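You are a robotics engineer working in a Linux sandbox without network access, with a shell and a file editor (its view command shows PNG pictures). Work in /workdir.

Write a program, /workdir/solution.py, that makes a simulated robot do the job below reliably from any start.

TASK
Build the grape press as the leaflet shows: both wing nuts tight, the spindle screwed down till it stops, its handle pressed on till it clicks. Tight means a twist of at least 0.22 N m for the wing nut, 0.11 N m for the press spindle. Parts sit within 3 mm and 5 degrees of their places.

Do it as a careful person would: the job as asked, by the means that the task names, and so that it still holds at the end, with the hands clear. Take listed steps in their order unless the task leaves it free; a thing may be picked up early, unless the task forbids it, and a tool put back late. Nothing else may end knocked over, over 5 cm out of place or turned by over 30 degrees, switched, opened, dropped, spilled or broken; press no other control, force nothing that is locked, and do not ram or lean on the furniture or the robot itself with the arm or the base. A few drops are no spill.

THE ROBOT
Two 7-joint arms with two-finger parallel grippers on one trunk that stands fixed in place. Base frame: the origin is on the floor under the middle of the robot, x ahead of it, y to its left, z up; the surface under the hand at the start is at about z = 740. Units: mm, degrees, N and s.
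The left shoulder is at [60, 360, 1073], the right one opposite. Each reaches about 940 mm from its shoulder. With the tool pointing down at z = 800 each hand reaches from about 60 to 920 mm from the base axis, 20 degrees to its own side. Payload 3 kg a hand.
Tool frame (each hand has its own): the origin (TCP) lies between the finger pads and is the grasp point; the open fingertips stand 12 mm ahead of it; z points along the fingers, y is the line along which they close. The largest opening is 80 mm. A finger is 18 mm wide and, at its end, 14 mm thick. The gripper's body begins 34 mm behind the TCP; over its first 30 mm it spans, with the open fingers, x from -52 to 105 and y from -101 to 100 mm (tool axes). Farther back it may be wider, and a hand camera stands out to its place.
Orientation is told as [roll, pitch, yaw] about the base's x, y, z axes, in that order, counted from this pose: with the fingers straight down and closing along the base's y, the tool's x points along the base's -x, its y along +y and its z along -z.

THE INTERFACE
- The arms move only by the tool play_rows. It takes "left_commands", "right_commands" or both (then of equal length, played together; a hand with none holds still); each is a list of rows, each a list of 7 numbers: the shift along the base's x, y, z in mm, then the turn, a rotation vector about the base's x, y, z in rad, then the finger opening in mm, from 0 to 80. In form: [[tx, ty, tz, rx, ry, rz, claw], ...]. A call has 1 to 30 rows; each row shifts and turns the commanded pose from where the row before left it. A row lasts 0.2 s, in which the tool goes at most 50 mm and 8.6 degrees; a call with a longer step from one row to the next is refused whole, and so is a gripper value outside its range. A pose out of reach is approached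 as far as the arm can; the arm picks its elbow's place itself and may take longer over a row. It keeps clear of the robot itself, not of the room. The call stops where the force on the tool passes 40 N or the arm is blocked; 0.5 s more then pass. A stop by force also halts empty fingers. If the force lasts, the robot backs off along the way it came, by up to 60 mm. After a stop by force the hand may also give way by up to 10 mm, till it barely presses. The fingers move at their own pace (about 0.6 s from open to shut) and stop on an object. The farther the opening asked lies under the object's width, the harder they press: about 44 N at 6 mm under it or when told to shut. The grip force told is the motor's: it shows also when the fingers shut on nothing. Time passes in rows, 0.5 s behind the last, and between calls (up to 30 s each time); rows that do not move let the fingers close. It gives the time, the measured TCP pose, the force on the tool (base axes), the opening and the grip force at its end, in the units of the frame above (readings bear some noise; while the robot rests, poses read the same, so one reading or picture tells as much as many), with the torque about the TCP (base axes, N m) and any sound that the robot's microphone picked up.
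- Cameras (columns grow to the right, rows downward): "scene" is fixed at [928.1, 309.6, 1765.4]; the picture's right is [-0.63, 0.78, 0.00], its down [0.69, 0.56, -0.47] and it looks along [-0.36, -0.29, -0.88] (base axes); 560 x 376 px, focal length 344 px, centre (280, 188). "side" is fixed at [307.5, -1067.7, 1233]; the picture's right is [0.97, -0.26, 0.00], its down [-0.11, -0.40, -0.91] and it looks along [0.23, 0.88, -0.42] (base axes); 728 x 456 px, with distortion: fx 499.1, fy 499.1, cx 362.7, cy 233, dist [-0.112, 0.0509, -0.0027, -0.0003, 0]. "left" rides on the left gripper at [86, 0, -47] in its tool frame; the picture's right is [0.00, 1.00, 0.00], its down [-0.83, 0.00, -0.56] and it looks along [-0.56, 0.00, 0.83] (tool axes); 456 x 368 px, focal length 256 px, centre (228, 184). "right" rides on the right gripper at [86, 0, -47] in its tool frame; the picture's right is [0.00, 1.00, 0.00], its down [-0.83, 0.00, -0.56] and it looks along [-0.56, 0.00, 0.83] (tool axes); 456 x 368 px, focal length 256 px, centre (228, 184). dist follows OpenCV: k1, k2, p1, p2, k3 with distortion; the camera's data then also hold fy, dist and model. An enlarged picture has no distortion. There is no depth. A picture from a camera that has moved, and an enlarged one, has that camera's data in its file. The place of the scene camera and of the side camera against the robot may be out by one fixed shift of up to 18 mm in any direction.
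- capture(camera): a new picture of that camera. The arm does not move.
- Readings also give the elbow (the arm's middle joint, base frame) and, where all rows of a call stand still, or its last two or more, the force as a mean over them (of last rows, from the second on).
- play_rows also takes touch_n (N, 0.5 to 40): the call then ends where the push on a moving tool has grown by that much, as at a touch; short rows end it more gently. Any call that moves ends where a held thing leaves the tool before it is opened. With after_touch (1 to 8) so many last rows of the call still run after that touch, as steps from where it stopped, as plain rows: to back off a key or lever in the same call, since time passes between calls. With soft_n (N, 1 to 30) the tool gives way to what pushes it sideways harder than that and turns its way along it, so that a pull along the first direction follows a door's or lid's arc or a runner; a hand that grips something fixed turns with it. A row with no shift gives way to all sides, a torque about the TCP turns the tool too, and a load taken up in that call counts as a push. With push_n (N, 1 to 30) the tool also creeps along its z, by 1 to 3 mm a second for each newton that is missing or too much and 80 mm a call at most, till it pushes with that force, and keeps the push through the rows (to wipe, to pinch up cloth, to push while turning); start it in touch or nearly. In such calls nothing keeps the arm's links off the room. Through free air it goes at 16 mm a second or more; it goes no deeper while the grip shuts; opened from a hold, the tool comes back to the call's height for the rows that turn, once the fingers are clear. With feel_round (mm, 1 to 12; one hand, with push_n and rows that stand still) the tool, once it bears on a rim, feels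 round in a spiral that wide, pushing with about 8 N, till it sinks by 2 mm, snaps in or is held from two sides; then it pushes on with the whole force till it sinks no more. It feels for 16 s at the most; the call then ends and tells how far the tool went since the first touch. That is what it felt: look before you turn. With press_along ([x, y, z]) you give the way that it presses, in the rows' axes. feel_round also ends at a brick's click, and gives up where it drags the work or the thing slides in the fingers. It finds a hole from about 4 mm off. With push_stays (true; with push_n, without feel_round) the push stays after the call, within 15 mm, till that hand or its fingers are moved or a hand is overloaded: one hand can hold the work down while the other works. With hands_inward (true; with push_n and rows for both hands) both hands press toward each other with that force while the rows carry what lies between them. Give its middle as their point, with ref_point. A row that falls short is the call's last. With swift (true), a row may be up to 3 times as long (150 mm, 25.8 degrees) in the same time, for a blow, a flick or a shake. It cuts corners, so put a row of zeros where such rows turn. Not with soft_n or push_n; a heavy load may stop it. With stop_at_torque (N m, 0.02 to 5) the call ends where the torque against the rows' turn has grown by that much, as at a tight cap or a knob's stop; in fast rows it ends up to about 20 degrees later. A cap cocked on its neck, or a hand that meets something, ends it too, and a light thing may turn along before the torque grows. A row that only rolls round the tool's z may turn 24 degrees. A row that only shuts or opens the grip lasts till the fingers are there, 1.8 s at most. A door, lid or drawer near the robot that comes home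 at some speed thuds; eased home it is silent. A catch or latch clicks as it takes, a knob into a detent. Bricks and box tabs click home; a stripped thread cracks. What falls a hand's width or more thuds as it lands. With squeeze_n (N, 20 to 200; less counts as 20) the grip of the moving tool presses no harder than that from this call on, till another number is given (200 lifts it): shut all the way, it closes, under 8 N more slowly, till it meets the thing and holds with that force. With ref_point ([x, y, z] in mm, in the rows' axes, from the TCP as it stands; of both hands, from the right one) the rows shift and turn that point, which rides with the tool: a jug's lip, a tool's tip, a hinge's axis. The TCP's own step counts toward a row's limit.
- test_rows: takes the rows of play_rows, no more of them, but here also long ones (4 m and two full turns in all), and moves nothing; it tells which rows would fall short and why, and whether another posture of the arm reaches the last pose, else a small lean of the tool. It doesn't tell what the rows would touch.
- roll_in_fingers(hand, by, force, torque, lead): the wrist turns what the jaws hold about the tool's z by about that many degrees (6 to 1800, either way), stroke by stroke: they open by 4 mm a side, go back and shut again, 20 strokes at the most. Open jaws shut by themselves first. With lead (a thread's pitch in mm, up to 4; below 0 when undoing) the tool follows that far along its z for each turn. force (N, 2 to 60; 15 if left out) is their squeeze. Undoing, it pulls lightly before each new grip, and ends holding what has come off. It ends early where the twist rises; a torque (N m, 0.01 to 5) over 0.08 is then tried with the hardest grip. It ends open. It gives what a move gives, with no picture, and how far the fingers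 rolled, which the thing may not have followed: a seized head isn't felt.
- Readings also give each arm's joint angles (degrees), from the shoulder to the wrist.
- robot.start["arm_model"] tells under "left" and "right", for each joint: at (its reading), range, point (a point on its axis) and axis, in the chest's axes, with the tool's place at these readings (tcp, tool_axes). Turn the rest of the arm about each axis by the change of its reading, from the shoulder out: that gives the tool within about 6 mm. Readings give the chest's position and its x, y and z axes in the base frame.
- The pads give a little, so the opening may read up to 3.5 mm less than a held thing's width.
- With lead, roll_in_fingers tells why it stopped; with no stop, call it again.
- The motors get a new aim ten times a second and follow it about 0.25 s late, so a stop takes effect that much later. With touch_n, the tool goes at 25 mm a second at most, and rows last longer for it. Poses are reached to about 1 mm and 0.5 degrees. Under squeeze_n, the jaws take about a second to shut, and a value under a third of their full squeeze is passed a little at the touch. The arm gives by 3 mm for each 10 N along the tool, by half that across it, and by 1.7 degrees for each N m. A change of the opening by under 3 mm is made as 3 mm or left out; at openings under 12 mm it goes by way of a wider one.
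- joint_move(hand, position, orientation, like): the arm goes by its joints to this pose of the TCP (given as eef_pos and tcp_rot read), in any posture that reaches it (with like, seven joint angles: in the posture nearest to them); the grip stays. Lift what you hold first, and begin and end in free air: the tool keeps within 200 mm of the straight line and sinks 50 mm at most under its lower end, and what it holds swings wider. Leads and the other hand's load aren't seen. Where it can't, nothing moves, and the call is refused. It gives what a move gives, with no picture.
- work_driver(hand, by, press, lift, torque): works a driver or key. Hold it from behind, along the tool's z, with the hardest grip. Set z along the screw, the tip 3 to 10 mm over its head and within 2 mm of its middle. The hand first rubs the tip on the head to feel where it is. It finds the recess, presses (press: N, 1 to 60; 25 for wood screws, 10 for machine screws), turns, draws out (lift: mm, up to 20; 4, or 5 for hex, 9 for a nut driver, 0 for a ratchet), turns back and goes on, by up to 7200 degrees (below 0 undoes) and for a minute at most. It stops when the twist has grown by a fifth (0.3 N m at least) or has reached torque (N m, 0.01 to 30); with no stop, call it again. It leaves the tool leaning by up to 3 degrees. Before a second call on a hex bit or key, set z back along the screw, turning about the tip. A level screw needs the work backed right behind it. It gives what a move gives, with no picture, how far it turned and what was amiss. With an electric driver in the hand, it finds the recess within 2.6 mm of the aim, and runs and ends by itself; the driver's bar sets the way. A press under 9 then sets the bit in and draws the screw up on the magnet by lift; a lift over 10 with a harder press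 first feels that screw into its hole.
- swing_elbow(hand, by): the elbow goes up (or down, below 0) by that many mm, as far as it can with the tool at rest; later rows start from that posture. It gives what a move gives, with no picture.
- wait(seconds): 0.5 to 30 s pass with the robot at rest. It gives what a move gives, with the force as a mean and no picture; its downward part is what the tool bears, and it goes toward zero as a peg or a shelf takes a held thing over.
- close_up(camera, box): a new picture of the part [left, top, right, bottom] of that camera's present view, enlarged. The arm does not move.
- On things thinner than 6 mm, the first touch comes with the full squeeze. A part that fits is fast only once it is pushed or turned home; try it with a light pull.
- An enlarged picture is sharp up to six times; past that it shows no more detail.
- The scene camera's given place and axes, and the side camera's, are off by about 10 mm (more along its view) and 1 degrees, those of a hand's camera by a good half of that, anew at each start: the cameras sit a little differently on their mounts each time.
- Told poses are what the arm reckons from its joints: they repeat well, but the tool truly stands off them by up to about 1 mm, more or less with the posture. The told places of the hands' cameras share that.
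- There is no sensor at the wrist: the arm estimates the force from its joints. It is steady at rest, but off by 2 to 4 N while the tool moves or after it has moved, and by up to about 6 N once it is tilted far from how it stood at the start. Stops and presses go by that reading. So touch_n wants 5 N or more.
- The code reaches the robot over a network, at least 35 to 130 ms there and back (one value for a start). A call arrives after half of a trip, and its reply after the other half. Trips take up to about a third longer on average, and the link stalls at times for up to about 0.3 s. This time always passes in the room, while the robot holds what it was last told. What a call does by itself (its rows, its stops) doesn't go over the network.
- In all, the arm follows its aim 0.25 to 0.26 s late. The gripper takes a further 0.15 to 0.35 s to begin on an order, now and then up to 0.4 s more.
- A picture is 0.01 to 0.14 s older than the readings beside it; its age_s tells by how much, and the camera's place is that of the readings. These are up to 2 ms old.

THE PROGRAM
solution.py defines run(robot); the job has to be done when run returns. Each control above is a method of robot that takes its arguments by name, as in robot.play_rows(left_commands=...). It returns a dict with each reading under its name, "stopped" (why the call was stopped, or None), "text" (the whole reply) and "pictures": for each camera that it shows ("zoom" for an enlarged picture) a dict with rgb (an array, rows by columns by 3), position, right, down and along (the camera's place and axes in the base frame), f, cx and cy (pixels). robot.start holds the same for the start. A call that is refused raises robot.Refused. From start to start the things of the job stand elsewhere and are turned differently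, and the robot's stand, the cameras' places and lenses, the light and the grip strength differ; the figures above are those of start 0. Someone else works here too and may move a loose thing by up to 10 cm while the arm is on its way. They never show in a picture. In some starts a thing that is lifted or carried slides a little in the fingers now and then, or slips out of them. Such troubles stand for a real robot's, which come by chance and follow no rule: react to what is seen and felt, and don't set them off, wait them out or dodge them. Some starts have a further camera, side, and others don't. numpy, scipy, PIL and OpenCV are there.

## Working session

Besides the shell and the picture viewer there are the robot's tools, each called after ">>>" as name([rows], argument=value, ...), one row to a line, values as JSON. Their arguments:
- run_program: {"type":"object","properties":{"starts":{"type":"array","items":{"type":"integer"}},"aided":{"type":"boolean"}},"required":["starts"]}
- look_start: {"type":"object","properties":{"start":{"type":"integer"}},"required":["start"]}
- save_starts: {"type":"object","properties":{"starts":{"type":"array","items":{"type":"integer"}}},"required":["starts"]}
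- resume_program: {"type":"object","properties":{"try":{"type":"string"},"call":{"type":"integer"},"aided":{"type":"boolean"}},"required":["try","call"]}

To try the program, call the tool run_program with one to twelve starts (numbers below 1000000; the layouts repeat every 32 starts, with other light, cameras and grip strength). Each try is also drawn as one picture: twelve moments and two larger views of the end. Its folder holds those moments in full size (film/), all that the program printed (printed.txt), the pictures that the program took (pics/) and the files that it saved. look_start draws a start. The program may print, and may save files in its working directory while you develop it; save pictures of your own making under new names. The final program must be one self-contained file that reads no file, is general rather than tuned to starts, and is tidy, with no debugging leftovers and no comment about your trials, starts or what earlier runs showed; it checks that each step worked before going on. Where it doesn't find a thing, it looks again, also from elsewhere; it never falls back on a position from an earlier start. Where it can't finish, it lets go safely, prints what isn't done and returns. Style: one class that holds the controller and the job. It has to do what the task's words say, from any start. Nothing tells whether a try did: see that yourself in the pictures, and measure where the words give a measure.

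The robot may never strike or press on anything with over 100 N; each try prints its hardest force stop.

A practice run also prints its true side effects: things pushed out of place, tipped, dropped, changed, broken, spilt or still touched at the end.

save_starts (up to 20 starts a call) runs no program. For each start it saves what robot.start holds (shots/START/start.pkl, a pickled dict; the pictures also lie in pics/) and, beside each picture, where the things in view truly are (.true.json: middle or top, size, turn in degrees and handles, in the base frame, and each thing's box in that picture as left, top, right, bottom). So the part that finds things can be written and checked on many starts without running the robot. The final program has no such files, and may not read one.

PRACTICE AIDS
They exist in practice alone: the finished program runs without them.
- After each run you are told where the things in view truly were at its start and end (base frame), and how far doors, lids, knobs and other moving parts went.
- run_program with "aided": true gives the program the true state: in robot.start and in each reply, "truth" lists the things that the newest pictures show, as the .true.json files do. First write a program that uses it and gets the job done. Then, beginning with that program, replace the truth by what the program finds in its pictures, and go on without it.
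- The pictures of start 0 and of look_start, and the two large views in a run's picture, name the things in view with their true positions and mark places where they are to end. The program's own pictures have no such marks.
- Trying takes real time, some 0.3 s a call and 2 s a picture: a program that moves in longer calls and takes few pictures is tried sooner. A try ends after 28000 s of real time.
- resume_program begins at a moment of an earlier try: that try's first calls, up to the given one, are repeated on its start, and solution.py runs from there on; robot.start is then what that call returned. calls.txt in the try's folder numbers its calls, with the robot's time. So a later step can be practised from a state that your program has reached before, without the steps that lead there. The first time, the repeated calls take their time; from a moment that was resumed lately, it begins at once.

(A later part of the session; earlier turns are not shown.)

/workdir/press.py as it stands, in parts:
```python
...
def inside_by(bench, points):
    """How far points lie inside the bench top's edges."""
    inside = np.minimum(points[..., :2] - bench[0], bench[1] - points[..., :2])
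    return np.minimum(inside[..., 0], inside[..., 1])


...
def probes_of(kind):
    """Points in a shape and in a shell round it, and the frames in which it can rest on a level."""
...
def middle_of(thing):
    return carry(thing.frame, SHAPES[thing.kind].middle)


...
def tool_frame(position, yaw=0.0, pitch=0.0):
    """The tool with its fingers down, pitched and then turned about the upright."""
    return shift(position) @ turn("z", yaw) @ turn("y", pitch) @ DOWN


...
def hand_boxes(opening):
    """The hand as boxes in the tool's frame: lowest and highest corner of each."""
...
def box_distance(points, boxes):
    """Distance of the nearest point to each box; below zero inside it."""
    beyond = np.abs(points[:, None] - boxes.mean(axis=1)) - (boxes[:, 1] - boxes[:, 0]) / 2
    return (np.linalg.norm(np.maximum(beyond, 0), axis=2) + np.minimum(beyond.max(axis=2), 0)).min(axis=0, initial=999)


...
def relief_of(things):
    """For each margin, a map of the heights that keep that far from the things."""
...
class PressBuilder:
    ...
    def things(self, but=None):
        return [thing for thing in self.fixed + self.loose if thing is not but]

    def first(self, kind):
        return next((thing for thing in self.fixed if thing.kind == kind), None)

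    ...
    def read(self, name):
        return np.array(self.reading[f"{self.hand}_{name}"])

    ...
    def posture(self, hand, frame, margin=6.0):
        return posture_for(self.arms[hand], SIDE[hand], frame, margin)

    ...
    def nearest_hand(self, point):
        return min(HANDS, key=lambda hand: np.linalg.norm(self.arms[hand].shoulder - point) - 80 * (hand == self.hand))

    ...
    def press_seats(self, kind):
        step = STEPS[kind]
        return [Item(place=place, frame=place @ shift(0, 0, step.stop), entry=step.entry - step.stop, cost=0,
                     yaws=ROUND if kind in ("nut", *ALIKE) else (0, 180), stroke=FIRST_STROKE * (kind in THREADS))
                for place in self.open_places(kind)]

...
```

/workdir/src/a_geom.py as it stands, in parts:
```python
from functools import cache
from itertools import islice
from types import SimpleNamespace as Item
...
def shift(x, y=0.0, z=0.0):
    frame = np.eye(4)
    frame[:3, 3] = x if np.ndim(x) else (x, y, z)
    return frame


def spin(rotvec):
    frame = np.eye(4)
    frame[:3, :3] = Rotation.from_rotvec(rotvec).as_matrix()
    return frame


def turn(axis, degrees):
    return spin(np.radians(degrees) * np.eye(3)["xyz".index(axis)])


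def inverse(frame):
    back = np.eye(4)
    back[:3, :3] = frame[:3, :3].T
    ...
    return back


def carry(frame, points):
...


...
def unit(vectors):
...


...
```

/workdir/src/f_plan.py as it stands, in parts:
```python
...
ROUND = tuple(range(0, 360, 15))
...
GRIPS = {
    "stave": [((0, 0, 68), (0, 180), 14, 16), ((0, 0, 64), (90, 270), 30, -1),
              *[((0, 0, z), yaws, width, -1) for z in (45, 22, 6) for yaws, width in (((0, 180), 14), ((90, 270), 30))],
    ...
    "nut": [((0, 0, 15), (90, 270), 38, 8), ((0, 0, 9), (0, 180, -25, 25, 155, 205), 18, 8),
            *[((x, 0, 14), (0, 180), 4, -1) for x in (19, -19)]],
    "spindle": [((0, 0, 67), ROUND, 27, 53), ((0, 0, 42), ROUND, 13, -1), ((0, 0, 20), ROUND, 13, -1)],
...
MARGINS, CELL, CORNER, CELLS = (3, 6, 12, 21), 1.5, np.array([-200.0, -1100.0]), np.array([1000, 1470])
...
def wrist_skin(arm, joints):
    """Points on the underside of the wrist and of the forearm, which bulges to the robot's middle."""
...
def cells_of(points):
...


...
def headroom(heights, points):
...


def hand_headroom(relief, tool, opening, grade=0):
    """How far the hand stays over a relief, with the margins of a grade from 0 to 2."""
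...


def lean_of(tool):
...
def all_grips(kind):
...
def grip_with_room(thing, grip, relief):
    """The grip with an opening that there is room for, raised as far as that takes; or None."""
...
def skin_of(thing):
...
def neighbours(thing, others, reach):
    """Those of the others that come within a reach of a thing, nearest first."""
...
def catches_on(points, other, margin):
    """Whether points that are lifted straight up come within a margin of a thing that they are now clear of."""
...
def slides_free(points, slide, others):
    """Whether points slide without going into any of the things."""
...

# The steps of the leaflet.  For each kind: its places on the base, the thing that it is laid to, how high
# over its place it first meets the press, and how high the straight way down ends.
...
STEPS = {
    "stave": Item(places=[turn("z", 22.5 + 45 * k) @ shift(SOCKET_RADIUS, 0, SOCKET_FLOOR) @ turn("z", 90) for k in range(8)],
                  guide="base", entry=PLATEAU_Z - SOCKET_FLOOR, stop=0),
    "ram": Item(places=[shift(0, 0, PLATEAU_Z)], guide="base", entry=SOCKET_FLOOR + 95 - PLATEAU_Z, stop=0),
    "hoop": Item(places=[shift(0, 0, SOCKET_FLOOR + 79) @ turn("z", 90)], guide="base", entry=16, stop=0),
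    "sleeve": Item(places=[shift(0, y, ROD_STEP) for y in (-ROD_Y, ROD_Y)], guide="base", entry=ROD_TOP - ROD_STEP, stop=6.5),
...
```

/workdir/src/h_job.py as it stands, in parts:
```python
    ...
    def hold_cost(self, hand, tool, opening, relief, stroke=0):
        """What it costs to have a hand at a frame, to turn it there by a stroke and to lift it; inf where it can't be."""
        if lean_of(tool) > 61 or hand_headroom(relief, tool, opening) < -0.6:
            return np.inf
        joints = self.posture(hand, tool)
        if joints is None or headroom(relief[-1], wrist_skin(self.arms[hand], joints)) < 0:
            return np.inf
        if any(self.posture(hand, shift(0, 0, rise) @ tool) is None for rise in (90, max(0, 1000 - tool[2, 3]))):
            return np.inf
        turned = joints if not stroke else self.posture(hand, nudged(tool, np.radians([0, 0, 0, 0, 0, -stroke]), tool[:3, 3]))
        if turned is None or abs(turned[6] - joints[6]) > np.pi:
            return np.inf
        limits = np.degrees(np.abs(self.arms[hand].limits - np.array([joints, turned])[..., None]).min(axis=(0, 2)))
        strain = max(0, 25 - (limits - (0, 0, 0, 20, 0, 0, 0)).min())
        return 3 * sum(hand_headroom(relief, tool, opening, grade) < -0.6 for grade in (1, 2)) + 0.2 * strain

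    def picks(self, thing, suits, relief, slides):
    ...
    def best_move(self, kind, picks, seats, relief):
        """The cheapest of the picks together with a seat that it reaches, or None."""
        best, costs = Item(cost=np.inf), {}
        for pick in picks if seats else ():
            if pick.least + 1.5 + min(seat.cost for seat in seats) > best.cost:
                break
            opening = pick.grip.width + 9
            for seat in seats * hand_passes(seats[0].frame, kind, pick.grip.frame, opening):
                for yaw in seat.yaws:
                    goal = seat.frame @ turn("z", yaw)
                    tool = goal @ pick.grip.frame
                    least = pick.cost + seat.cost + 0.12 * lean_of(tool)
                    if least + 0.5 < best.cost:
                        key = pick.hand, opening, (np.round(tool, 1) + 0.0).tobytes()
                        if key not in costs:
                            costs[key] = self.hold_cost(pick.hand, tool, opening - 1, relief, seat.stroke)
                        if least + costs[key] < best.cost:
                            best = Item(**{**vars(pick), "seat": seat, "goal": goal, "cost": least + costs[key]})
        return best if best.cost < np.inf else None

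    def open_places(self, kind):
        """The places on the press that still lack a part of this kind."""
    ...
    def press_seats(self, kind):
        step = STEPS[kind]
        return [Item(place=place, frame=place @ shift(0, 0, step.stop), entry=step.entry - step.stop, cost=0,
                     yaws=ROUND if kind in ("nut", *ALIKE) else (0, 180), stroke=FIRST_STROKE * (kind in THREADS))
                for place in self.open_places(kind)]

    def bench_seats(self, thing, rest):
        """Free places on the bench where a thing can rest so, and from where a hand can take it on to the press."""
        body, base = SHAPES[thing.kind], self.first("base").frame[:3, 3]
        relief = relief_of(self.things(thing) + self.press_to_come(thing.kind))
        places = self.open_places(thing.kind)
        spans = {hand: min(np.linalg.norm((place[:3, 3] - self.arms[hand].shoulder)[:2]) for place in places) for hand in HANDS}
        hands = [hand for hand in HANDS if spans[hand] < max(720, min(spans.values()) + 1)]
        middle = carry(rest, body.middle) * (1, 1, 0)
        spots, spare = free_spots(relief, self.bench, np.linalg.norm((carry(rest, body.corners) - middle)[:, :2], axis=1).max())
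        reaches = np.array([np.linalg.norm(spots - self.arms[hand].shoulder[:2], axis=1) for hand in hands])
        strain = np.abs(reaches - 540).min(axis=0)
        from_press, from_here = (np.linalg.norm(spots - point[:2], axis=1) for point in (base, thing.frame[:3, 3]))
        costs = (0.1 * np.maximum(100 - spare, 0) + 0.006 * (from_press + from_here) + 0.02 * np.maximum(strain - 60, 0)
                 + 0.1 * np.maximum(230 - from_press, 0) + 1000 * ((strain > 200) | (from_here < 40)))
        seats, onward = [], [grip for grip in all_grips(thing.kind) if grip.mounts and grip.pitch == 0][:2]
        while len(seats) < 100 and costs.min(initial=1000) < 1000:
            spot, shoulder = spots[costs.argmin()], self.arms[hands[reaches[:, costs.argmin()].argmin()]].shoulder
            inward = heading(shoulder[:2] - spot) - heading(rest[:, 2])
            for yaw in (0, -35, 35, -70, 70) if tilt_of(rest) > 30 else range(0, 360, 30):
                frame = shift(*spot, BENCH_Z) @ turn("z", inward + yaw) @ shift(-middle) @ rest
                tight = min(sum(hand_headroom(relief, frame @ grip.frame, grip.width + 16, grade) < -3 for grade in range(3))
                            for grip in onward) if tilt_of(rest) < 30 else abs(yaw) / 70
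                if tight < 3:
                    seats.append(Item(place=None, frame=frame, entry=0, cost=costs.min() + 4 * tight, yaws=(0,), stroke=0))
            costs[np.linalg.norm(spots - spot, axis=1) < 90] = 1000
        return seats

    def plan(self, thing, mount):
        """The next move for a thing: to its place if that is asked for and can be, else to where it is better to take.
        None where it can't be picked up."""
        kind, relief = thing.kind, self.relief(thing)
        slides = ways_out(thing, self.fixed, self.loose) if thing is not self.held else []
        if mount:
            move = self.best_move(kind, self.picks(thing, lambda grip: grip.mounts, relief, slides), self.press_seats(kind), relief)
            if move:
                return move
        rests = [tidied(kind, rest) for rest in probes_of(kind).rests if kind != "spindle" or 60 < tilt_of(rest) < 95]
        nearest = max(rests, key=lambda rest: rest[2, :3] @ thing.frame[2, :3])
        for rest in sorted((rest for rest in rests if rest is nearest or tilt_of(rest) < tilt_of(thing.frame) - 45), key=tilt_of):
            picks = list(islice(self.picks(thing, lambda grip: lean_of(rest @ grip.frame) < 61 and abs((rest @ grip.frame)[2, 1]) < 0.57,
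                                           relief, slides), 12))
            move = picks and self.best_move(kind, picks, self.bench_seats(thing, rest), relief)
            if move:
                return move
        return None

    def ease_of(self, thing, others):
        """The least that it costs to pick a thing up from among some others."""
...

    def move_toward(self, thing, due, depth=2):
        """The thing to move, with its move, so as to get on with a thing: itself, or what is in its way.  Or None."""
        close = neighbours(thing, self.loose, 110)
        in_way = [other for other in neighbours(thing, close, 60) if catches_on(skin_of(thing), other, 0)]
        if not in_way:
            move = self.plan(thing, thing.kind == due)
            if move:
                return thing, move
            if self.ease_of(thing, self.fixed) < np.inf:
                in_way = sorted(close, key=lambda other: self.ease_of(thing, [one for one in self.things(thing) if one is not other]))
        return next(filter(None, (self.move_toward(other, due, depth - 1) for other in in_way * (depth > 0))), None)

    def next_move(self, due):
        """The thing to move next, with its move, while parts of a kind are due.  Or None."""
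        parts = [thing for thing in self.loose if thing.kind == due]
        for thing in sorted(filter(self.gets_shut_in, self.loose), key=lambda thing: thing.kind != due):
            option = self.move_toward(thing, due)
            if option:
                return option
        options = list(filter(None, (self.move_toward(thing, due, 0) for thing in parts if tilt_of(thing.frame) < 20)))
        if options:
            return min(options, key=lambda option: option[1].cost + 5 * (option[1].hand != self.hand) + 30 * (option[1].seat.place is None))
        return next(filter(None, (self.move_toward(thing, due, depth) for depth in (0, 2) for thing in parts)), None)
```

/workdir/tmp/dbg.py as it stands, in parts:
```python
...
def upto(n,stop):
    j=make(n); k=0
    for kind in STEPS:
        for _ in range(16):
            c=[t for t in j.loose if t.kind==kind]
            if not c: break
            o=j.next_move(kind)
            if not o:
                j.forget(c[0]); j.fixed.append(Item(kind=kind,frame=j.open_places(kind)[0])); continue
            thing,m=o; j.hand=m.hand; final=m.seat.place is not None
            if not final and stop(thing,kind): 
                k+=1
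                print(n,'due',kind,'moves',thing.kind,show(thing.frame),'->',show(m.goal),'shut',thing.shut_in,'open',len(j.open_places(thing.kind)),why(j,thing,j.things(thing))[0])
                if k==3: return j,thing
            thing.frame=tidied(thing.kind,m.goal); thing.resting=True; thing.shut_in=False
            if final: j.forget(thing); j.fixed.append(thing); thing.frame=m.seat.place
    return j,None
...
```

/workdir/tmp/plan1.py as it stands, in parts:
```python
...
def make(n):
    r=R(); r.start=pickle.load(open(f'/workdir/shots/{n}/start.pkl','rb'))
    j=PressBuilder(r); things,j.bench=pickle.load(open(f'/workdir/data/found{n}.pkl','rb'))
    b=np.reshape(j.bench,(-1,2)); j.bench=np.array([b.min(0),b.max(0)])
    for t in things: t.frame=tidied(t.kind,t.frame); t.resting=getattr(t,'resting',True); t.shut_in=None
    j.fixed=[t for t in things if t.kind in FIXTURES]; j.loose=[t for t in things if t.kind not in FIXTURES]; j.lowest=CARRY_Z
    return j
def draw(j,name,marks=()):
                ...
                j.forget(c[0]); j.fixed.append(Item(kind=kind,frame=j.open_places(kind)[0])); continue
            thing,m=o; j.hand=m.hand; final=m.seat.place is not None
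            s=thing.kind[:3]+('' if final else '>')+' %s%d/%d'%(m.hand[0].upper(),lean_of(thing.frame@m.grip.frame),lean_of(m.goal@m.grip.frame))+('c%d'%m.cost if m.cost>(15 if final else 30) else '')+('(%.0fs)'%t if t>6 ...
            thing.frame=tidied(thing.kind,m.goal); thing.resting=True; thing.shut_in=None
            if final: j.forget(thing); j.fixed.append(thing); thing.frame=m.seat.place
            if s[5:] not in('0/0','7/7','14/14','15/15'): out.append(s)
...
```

```bash
cd /workdir && python - <<'EOF'
p='src/h_job.py'; s=open(p).read()
s=s.replace('''        if joints is None or headroom(relief[-1], wrist_skin(self.arms[hand], joints)) < 0:
            return np.inf
''','''        if joints is None:
            return np.inf
        wrist = wrist_skin(self.arms[hand], joints)
        if headroom(relief[2], wrist) < 0:
            return np.inf
''')
s=s.replace('''        return 3 * sum(hand_headroom(relief, tool, opening, grade) < -0.6 for grade in (1, 2)) + 0.2 * strain
''','''        tight = sum(hand_headroom(relief, tool, opening, grade) < -0.6 for grade in (1, 2))
        return 3 * tight + 0.2 * strain + 0.2 * max(0, 30 - headroom(relief[3], wrist))
''')
s=s.replace('''                        if least + costs[key] < best.cost:
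                            best = Item(**{**vars(pick), "seat": seat, "goal": goal, "cost": least + costs[key]})
''','''                        if least + costs[key] < best.cost and least + costs[key] + seat.onward() < best.cost:
                            best = Item(**{**vars(pick), "seat": seat, "goal": goal, "cost": least + costs[key] + seat.onward()})
''')
s=s.replace('''entry=step.entry - step.stop, cost=0,
''','''entry=step.entry - step.stop, cost=0, onward=lambda: 0,
''')
a=s.index('        from_press, from_here'); b=s.index('    def plan(')
s=s[:a]+'''        from_press, from_here = (np.linalg.norm(spots - point[:2], axis=1) for point in (base, middle_of(thing)))
        costs = (0.1 * np.maximum(100 - spare, 0) + 0.006 * (from_press + from_here) + 0.02 * np.maximum(strain - 60, 0)
                 + 0.1 * np.maximum(230 - from_press, 0) + 0.2 * np.maximum(100 - from_here, 0) + 1000 * (strain > 200))
        grips = sorted(all_grips(thing.kind), key=lambda grip: max(lean_of(rest @ grip.frame), grip.pitch) + 3 * grip.cost
                       + 100 * abs((rest @ grip.frame)[2, 1]))[:2]

        def onward(frame):
            fitted = filter(None, (grip_with_room(Item(kind=thing.kind, frame=frame), grip, relief) for grip in grips))
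            return min([self.hold_cost(hand, frame @ grip.frame, grip.opening, relief) for grip in fitted for hand in hands] + [40])

        seats = []
        while len(seats) < 120 and costs.min(initial=1000) < 1000:
            spot = spots[costs.argmin()]
            for yaw in range(0, 360, 30):
                frame = shift(*spot, BENCH_Z) @ turn("z", yaw) @ shift(-middle) @ rest
                seats.append(Item(place=None, frame=frame, entry=0, cost=costs.min(), onward=cache(partial(onward, frame)), yaws=(0,), stroke=0))
            costs[np.linalg.norm(spots - spot, axis=1) < 90] = 1000
        return seats

'''+s[b:]
a=s.index('    def move_toward'); b=s.index('    def next_move')
s=s[:a]+'''    def plan_drag(self, thing):
        """A move that drags a thing, under the shut fingertips, to where it has more room or is nearer.  Or None."""
        relief, points = self.relief(thing), skin_of(thing)
        room = cv2.distanceTransform(np.uint8(relief[0] < points[:, 2].min() + 3), cv2.DIST_L2, 3) * CELL

        def freedom_after(slide):
            reach = min(np.linalg.norm((middle_of(thing) + slide - arm.shoulder)[:2]) for arm in self.arms.values())
            return (np.minimum(room[cells_of(points + slide)], 50).mean() - 0.3 * max(0, reach - 720) - 0.05 * np.linalg.norm(slide)
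                    + min(0, inside_by(self.bench, points + slide).min() - 30))

        near = neighbours(thing, self.things(), 110)
        slides = sorted((length * turn("z", yaw)[:3, 0] for length in (25, 50, 80) for yaw in range(0, 360, 15)), key=freedom_after)
        slides = (slide for slide in slides[::-1] if freedom_after(slide) > freedom_after(0 * slide) + 3 and slides_free(points, slide, near))
        for slide in islice(slides, 5):
            for hand in sorted(HANDS, key=lambda hand: hand != self.nearest_hand(middle_of(thing))):
                for tool in touches_on(thing, self.arms[hand].shoulder):
                    if all(self.hold_cost(hand, shift(share * slide - (0, 0, 1)) @ tool, 0, relief) < np.inf for share in (0, 0.3, 0.6, 1)):
                        return Item(hand=hand, grip=Item(frame=inverse(thing.frame) @ tool, opening=0), slide=slide, seat=None)
        return None

    def move_toward(self, thing, due, depth):
        """The thing to move, with its move, so as to get on with a thing: itself, or what is in its way.  Or None."""
        close = neighbours(thing, self.loose, 110)
        in_way = [other for other in neighbours(thing, close, 60) if catches_on(skin_of(thing), other, 0)]
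        if not in_way:
            move = self.plan(thing, thing.kind == due)
            if not move and depth and self.ease_of(thing, self.fixed) == np.inf:
                move = self.plan_drag(thing)
            if move:
                return thing, move
            if depth:
                in_way = sorted(close, key=lambda other: self.ease_of(thing, [one for one in self.things(thing) if one is not other]))
        options = (self.move_toward(other, due, depth - 1) for other in in_way if depth and other.moves < 3)
        return next(filter(None, options), None)

'''+s[b:]
s=s.replace('''            option = self.move_toward(thing, due)
''','''            option = self.move_toward(thing, due, 2)
''')
open(p,'w').write(s)
p='src/f_plan.py'; s=open(p).read()
s=s.replace('"stave": [((0, 0, 68), (0, 180), 14, 16)','"stave": [((0, 0, 68), (0, 180), 14, 31)')
s=s.replace('''# The steps of the leaflet.''','''def touches_on(thing, shoulder):
    """Frames in which the shut fingertips bear on the top of a thing, near its middle first."""
    points, tips = skin_of(thing), hand_boxes(0)[[0, 3]]
    middle = carry(thing.frame, probes_of(thing.kind).inner.mean(axis=0))
    spots = points[np.unique(np.round((points - middle)[:, :2] / 12), axis=0, return_index=True)[1]]
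    spots = sorted([middle, *spots], key=lambda spot: np.linalg.norm((spot - middle)[:2]))[:24]
    for pitch in (0, 25, 45):
        for spot, yaw in product(spots, range(0, 360, 30)):
            lean = spin(np.radians(pitch) * unit(np.cross((0, 0, 1), shoulder - spot)))
            tool = shift(*spot[:2], points[:, 2].max() + 1) @ lean @ tool_frame((0, 0, 0), yaw) @ shift(0, 0, -11.8)
            drop = next((drop for drop in np.arange(-10, 30, 0.5)
                         if box_distance(carry(inverse(tool), points + (0, 0, drop)), tips).min() < 0), None)
            if drop is not None and box_distance(carry(inverse(tool), points + (0, 0, drop)), hand_boxes(0)[6:]).min() > 6:
                yield shift(0, 0, -drop) @ tool


# The steps of the leaflet.''')
open(p,'w').write(s)
p='src/a_geom.py'; s=open(p).read()
s=s.replace('from functools import cache\nfrom itertools import islice','from functools import cache, partial\nfrom itertools import islice, product')
open(p,'w').write(s)
p='tmp/plan1.py'; s=open(p).read()
s=s.replace("t.shut_in=None\n    j.fixed","t.shut_in=None; t.moves=0\n    j.fixed")
s=s.replace("            thing,m=o; j.hand=m.hand; final","            thing,m=o; j.hand=m.hand; thing.moves+=1\n            if m.seat is None:\n                out.append(thing.kind+' DRAG%s lean %d (%.0fs)'%(m.slide.round().tolist(),lean_of(thing.frame@m.grip.frame),t)); thing.frame=shift(m.slide)@thing.frame; thing.shut_in=None; continue\n            final")
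s=s.replace("thing.resting=True; thing.shut_in=None\n            if final","thing.resting=True; thing.shut_in=False\n            if final").replace("if t>6","if t>14")
s=s.replace("    for t in things: t.frame=tidied","    for t in things:\n        if t.kind=='base': t.frame[2,3]=740\n    for t in things: t.frame=tidied")
open(p,'w').write(s)
EOF
python -c "import dev" && cd tmp && rm -f none*; export OMP_NUM_THREADS=1; (timeout 570 python plan1.py 0 1 2 3 4 5 6 7 8 9 10 11 > a.txt 2>&1 &  timeout 570 python plan1.py 12 14 15 17 18 19 22 25 26 27 28 30 > b.txt 2>&1; wait); cat a.txt b.txt
```

```text
0 22s sle R15/15c15; sle L22/22c19; spi> R20/0; nut> R29/29; spi R30/52
1 26s sta L7/7c15; sta> R18/60c32; sle L22/22; spi R30/52c16
2 22s stave DRAG[-48.0, 13.0, 0.0] lean 0 (4s); sta> R30/59; spi> L14/14; spi L30/52; han> L22/22
3 40s sle> L14/14; sta> L0/0; sta> L0/0; sta> L0/0; sta> L0/0; sta> L0/0; sta> L0/0; sta> L0/0; sta> L0/0; LOOP; spi> R6/8; spi L30/52
4 46s spindle DRAG[-6.0, 24.0, 0.0] lean 0 (4s); spindle DRAG[-12.0, 22.0, 0.0] lean 0 (2s); ram> L0/0; sle> R14/15; sta R22/22; sta> L7/7; spindle NONE(82.3 22.0 3.9 y-87.7 t82.2); han> R14/14
5 297s sta R0/0(19s); sta R0/0(17s); sta L0/0(17s); sta L7/7(17s); sta L7/7(17s); sta L7/7(17s); sta> L7/7(17s); sta L7/7(16s); sta R7/7(15s); ram L0/0(16s); spi> R0/0(14s); hoo R7/7(16s); sle R0/0(22s); sle R44/45(15s); bea R0/0(15s); nut R7/7(17s); nut NONE(193.6 -69.9 0.0 y122.9 t0.0); spi R30/52
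6 37s ram> R0/0s44; sta R7/7c17; sta R7/7c17; sle R2/0; spi> L11/29; spi L30/52
7 34s sle> L30/30; ram> L0/0; sta> L7/7; sta> L37/52; spi R30/52
8 34s sta> L22/22; sta> L30/30s8; sle L22/22c17; spi R30/52
12 28s sta R15/15c15; sta> R7/7; sta> R30/59; ram L7/7s8; spi> R8/6; spi R30/52
14 25s sta L0/0s8; ram> L0/0; sta> L23/60c67; sta> L60/30c46; sta> L52/37; nut> R30/30; spi R30/52c17
15 36s spi> R2/15; bea L0/0s16; spi R30/52
17 31s sta> R0/0; sta> R29/59c36; nut R7/7c18; spi L38/45c17
18 33s nut> L15/15; sta L14/15; sta L7/7c15; spi> R12/6; sle L3/0; spi R30/52; han R1/0
19 32s sta> L0/0; sta> L30/30; spi> R2/21; spi R30/52
```

```bash
cd /workdir/tmp && cat > dbg2.py <<'EOF'
from why import *
for n in (5,22):
    j=make(n); t=max((t for t in j.loose if t.kind=='nut'),key=lambda t:t.frame[0,3]); rel=relief_of(j.fixed)
    for g in all_grips('nut'):
        tool=t.frame@g.frame
        if tool[2,2]<-0.49 and (f:=grip_with_room(t,g,rel)):
            tool=t.frame@f.frame; J=j.posture('right',tool)
            if J is not None:
                w=wrist_skin(j.arms['right'],J); print(n,g.width,round(lean_of(tool)),np.degrees(J).round(),[round(headroom(r,w)) for r in rel],j.hold_cost('right',tool,f.opening,rel))
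    print(np.degrees(j.arms['right'].limits).round().tolist())
j=make(3); base=j.first('base').frame
j.fixed+= [Item(kind='stave',frame=base@p) for p in STEPS['stave'].places[1:]]
rel=relief_of(j.fixed); s=j.press_seats('stave')[0]
for g in all_grips('stave'):
    if g.mounts and g.frame[1,1]>0:
        for y in (0,180):
            T=s.frame@turn('z',y)@g.frame@shift(0,0,-2); print(round(lean_of(T)),y,round(hand_headroom(rel,T,22),1),[j.posture(h,T) is not None for h in HANDS],end='; ')
EOF
OMP_NUM_THREADS=1 python dbg2.py
```

```text
5 38 22 [  14.   80.    4.   41.    5.   37. -203.] [-29, -31, -53, -57] inf
5 38 30 [   8.   76.   13.   53.   -1.   23. -203.] [-68, -70, -73, -83] inf
5 38 30 [ 12.  76.   8.  53.   7.  23. -27.] [-66, -67, -70, -82] inf
5 38 22 [ 14.  80.   4.  41.   5.  37. -23.] [-29, -31, -53, -57] inf
5 18 38 [  27.   84.  -18.   38.  -22.   41. -105.] [-35, -37, -66, -71] inf
5 18 45 [ 31.  82. -24.  44. -28.  36. -96.] [-73, -74, -77, -101] inf
[[-164.0, 164.0], [-99.0, 99.0], [-164.0, 164.0], [6.0, 174.0], [-164.0, 164.0], [-33.0, 179.0], [-209.0, 119.0]]
22 38 30 [  27.   82.   -6.   42.   -5.   28. -160.] [-89, -90, -93, -105] inf
22 38 38 [  29.   78.  -10.   52.   -7.   14. -155.] [-108, -109, -112, -122] inf
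22 38 30 [27. 82. -6. 42. -5. 28. 20.] [-89, -90, -93, -105] inf
[[-164.0, 164.0], [-99.0, 99.0], [-164.0, 164.0], [6.0, 174.0], [-164.0, 164.0], [-33.0, 179.0], [-209.0, 119.0]]
30 0 -10.8 [False, True]; 30 180 -77.2 [True, False]; 22 0 -6.4 [False, True]; 22 180 -65.4 [True, False]; 15 0 -2.4 [False, True]; 15 180 -52.4 [True, False]; 8 0 1.1 [False, True]; 8 180 -39.9 [True, True]; 0 0 4.0 [False, True]; 0 180 -28.0 [True, True]; 8 0 1.1 [False, True]; 8 180 -16.0 [True, True]; 15 0 -2.4 [False, False]; 15 180 -3.1 [True, True]; 22 0 -17.0 [True, False]; 22 180 -6.4 [True, True]; 30 0 -36.5 [True, False]; 30 180 -10.8 [False, True]; 
```

```bash
cd /workdir/tmp && cat > dbg2.py <<'EOF'
from why import *
for n in (5,22):
    j=make(n); t=max((t for t in j.loose if t.kind=='nut'),key=lambda t:t.frame[0,3]); rel=relief_of(j.fixed)
    for pitch in (22,30,37,45,52,60):
        o=[]
        for yaw in range(-90,100,10):
            tool=tool_frame(t.frame[:3,3]+(0,0,17),yaw,-pitch); r='   .'
            for h in HANDS:
                J=j.posture(h,tool)
                if J is not None: r='%s%3d'%(h[0],headroom(rel[1],wrist_skin(j.arms[h],J)))
            o.append(r)
        print(n,pitch,' '.join(o))
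EOF
OMP_NUM_THREADS=1 python dbg2.py
```

```text
5 22    .    .    .    .    .    .    .    . r-25 r-37 r-56 r-34 r-30 r-25    .    .    .    .    .
5 30    .    .    .    .    .    .    . r-53 r-77 r-80 r-66 r-60 r-69 r-60 r-31 r 19    .    .    .
5 37    .    .    .    .    .    . r-37 r-89 r-97 r-110 r-111 r-105 r-94 r-73 r-40 r -9    .    .    .
5 45    .    .    .    .    .    . r-77 r-114 r-123 r-129 r-105 r-111 r-113 r-92 r-41 r 27    .    .    .
5 52    .    .    .    .    .    . r-119 r-128 r-161 r-150 r-160 r-150 r-78 r-106 r-50 r 64 r 83    .    .
5 60    .    .    .    .    .    . r-133 r-91 r-146 r-186 r-191 r-180 r-154 r-73 r-69 r 71 r 70    .    .
22 22    .    .    .    .    .    .    .    .    .    .    .    .    .    .    .    .    .    .    .
22 30    .    .    .    .    .    .    .    .    . r-92 r-90 r-84 r-53 r-41    .    .    .    .    .
22 37    .    .    .    . l-39 l-77 l-95 l-84 r-120 r-118 r-116 r-108 r-93 r-52 r 12 r 94    .    .    .
22 45    .    .    . l 10 l-45 l-90 l-103 l-140 r-138 r-126 r-128 r-139 r-116 r-66 r 68 r 79    .    .    .
22 52    .    .    . l  0 l-46 l-100 l-79 r-146 r-135 r-121 r-155 r-99 r-136 r-95 r 55 r 69    .    .    .
22 60    .    .    . l -7    .    . l-167 r-161 r-121 r-12 r-93 r-178 r-163 r-20 r 42 r 61 r 64    .    .
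```

```bash
cd /workdir && python - <<'EOF'
p='src/f_plan.py'; s=open(p).read()
a=s.index('def touches_on'); b=s.index('# The steps of the leaflet.')
s=s[:a]+'''def touches_on(thing):
    """Frames in which the shut fingertips bear on the top of a thing, near its middle first."""
    points, middle = skin_of(thing), carry(thing.frame, probes_of(thing.kind).inner.mean(axis=0))
    tops = points[points[:, 2] > points[:, 2].max() - 15]
    spots = tops[np.unique(np.round((tops - middle)[:, :2] / 9), axis=0, return_index=True)[1]]
    for spot, yaw in product(sorted(spots, key=lambda spot: np.linalg.norm((spot - middle)[:2])), range(0, 360, 30)):
        aside = np.abs(carry(inverse(tool_frame(spot, yaw)), tops)[:, :2]) - (9, 14.5)
        under, well_under = (tops[aside.max(axis=1) < -inset, 2].max(initial=0) for inset in (-2, 4))
        if well_under > under - 1:
            yield tool_frame((*spot[:2], under + 11.8), yaw)


'''+s[b:]
s=s.replace('''*[((x, 0, 14), (0, 180), 4, -1) for x in (19, -19)]],''','''*[((x, 0, 14), (0, 180), 4, -1) for x in (19, -19)], ((0, 0, 12), ROUND, 38, -1)],''')
open(p,'w').write(s)
p='src/h_job.py'; s=open(p).read()
a=s.index('    def plan_drag'); b=s.index('    def move_toward')
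s=s[:a]+'''    def plan_drag(self, thing):
        """A move that drags a thing, under the shut fingertips, to where it can be picked up.  Or None."""
        relief, points, near = self.relief(thing), skin_of(thing), neighbours(thing, self.things(), 110)
        touches = list(islice(((hand, tool) for tool in touches_on(thing) for hand in HANDS
                               if self.hold_cost(hand, tool, 0, relief) < np.inf), 40))
        room = cv2.distanceTransform(np.uint8(relief[0] < points[:, 2].min() + 3), cv2.DIST_L2, 3) * CELL
        slides = [length * turn("z", yaw)[:3, 0] for length in (25, 45, 75) for yaw in range(0, 360, 20)]
        slides.sort(key=lambda slide: 0.15 * np.linalg.norm(slide) - np.minimum(room[cells_of(points + slide)], 40).mean())
        for slide in slides:
            ways = (touch for touch in touches if all(
                self.hold_cost(touch[0], shift(share * slide) @ touch[1], 0, relief) < np.inf for share in (1, 0.3, 0.6)))
            if inside_by(self.bench, points + slide).min() > 20 and slides_free(points, slide, near) and (way := next(ways, None)):
                if self.ease_of(Item(kind=thing.kind, frame=shift(slide) @ thing.frame), self.fixed) < np.inf:
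                    return Item(hand=way[0], grip=Item(frame=inverse(thing.frame) @ way[1], opening=0), slide=slide, seat=None)
        return None

'''+s[b:]
s=s.replace('''        places = self.open_places(thing.kind)
        spans = {hand: min(np.linalg.norm((place[:3, 3] - self.arms[hand].shoulder)[:2]) for place in places) for hand in HANDS}
        hands = [hand for hand in HANDS if spans[hand] < max(720, min(spans.values()) + 1)]
''','''        upright = [Item(**{**vars(grip), "frame": grip.frame @ shift(0, 0, -2)}) for grip in all_grips(thing.kind) if grip.pitch == 0][:2]
        hands = [hand for hand in HANDS if self.best_move(
            thing.kind, [Item(hand=hand, grip=grip, least=0, cost=0) for grip in upright], self.press_seats(thing.kind), self.relief(thing))]
        hands = hands or HANDS
''')
s=s.replace('''        if headroom(relief[2], wrist) < 0:''','''        if headroom(relief[1], wrist) < 5:''')
open(p,'w').write(s)
EOF
python -c "import dev" && cd tmp && rm -f none*; export OMP_NUM_THREADS=1; (timeout 570 python plan1.py  2 3 4 5 9 10 11 > a.txt 2>&1 &  timeout 570 python plan1.py 22 25 26 27 28 30 > b.txt 2>&1; wait); cat a.txt b.txt
```

```text
2 24s stave DRAG[-25.0, 0.0, 0.0] lean 0 (5s); spi> L14/14; sta> L37/52; spi L30/52; han> L22/22
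3 40s sle> L14/14; sta> L0/0; sta> L0/0; sta> L0/0; sta> L0/0; sta> L0/0; sta> L0/0; sta> L0/0; sta> L0/0; LOOP; spi> R6/8; spi L30/52
4 23s spindle DRAG[23.0, 9.0, 0.0] lean 0 (4s); spi> R29/30c35; sta R22/22; sta> L7/7; sle R14/15; spi R30/52; han> R14/14
5 26s nut> R37/37c46; sta> L7/7; spi> R0/0; sle R44/45; spi R30/52
9 24s sle> L7/7; spi R53/29
10 27s beam DRAG[-25.0, 0.0, 0.0] lean 0 (5s); sta L15/15s8; sta> R37/52; bea> R22/22s8; spi L30/52
11 20s sta> L37/52; sta> L30/60; sle L52/52c22s8; spi R30/52
22 27s sle> R0/0; nut> R45/45c58; sta> L0/0; sta> L30/59; ram L15/15s16; spi> R1/21; spi R30/52
25 25s sle> L45/45; nut> R15/15; sta R22/22; spi> R0/0; nut L7/7c18; spi R30/52
26 31s sta> L0/0; sta> L15/15c31; sta> L45/45; spi> R2/0; spi R30/52; han> R22/22s8
27 20s sta R22/22; sta> L30/30; sta> L0/0; sta> L30/59; sle L22/22; spi R53/29c15
28 25s spi> L1/6; spi L30/52
30 24s sle> R7/7; hoo L7/7s8; spi> R6/6; spi R30/52
```

```bash
cd /workdir && python - <<'EOF'
p='src/f_plan.py'; s=open(p).read()
s=s.replace('''((0, 0, 68), (0, 180), 14, 31), ((0, 0, 64), (90, 270), 30, -1),''','''((0, 0, 68), (0, 180), 14, 23), ((0, 0, 64), (90, 270), 30, -1), ((0, 0, 91), (0, 180), 6, 16),''')
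open(p,'w').write(s)
p='src/h_job.py'; s=open(p).read()
a=s.index('        upright = [Item('); b=s.index('        middle = carry(rest')
s=s[:a]+'''        hands = self.mounting_hands(thing) or HANDS
'''+s[b:]
s=s.replace('''    def bench_seats(''','''    def mounting_hands(self, thing):
        """The hands that could take a part to the press, were it well placed for them."""
        grips = [Item(**{**vars(grip), "frame": grip.frame @ shift(0, 0, -2)}) for grip in all_grips(thing.kind)
                 if grip.mounts and grip.pitch < 16][:20]
        return [hand for hand in HANDS if self.best_move(thing.kind, [Item(hand=hand, grip=grip, least=0, cost=0) for grip in grips],
                                                         self.press_seats(thing.kind), self.relief(thing))]

    def bench_seats(''')
open(p,'w').write(s)
EOF
python -c "import dev" && cd tmp && cat > seats.py <<'EOF'
from why import *
j=make(0); j.loose=[]
for x in (437,487,537,587,637,687):
  for y in (0,50,100,150):
    base=shift(x,y,740); out=[]
    for kind,step in STEPS.items():
        for k in range(len(step.places)):
            j.fixed=[Item(kind='base',frame=base)]
            for kk,st in STEPS.items():
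                j.fixed+=[Item(kind=kk,frame=base@p) for i,p in enumerate(st.places) if (kk,i)!=(kind,k)]
                if kk==kind: break
            rel=j.relief()
            grips=[Item(**{**vars(g),"frame":g.frame@shift(0,0,-2)}) for g in all_grips(kind) if g.mounts and (g.pitch<16 if kind!='spindle' else 50<g.pitch)][:20]
            ms=[j.best_move(kind,[Item(hand=h,grip=g,least=0,cost=g.cost) for g in grips],j.press_seats(kind),rel) for h in HANDS]
            c=[m.cost if m else 99 for m in ms]
            if min(c)>10: out.append('%s%d:%d/%d'%(kind[:3],k,*c))
    print(x,y,*out,flush=True)
EOF
OMP_NUM_THREADS=1 timeout 570 python seats.py
```

```text
437 0
437 50
437 100
437 150
487 0
487 50
487 100
487 150
537 0
537 50
537 100
537 150
587 0
587 50
587 100
587 150
637 0
637 50
637 100
637 150 sta0:10/99
687 0
687 50
687 100 sta0:10/99
687 150 sta0:10/99
```

```bash
cd /workdir && ls && wc -l src/*.py && cat solution.py
```

```text
__pycache__
data
dev.py
lib.py
pics
press.py
runs
shots
solution.py
src
start0
tmp
tools_mont.py
   165 src/a_geom.py
    84 src/b_shapes.py
   244 src/c_vision.py
   255 src/d_detect.py
   137 src/e_arm.py
   209 src/f_plan.py
   324 src/g_robot.py
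   189 src/h_job.py
   261 src/i_handle.py
   116 src/j_run.py
    23 src/z_dev.py
  2007 total
import sys,os; sys.path.insert(0,'/workdir')
os.environ['OMP_NUM_THREADS']='1'
from press import *
def run(robot):
    j=PressBuilder(robot)
    try: j.run()
    except Exception: j.note('CRASH '+traceback.format_exc()); print(traceback.format_exc()[-300:])
```

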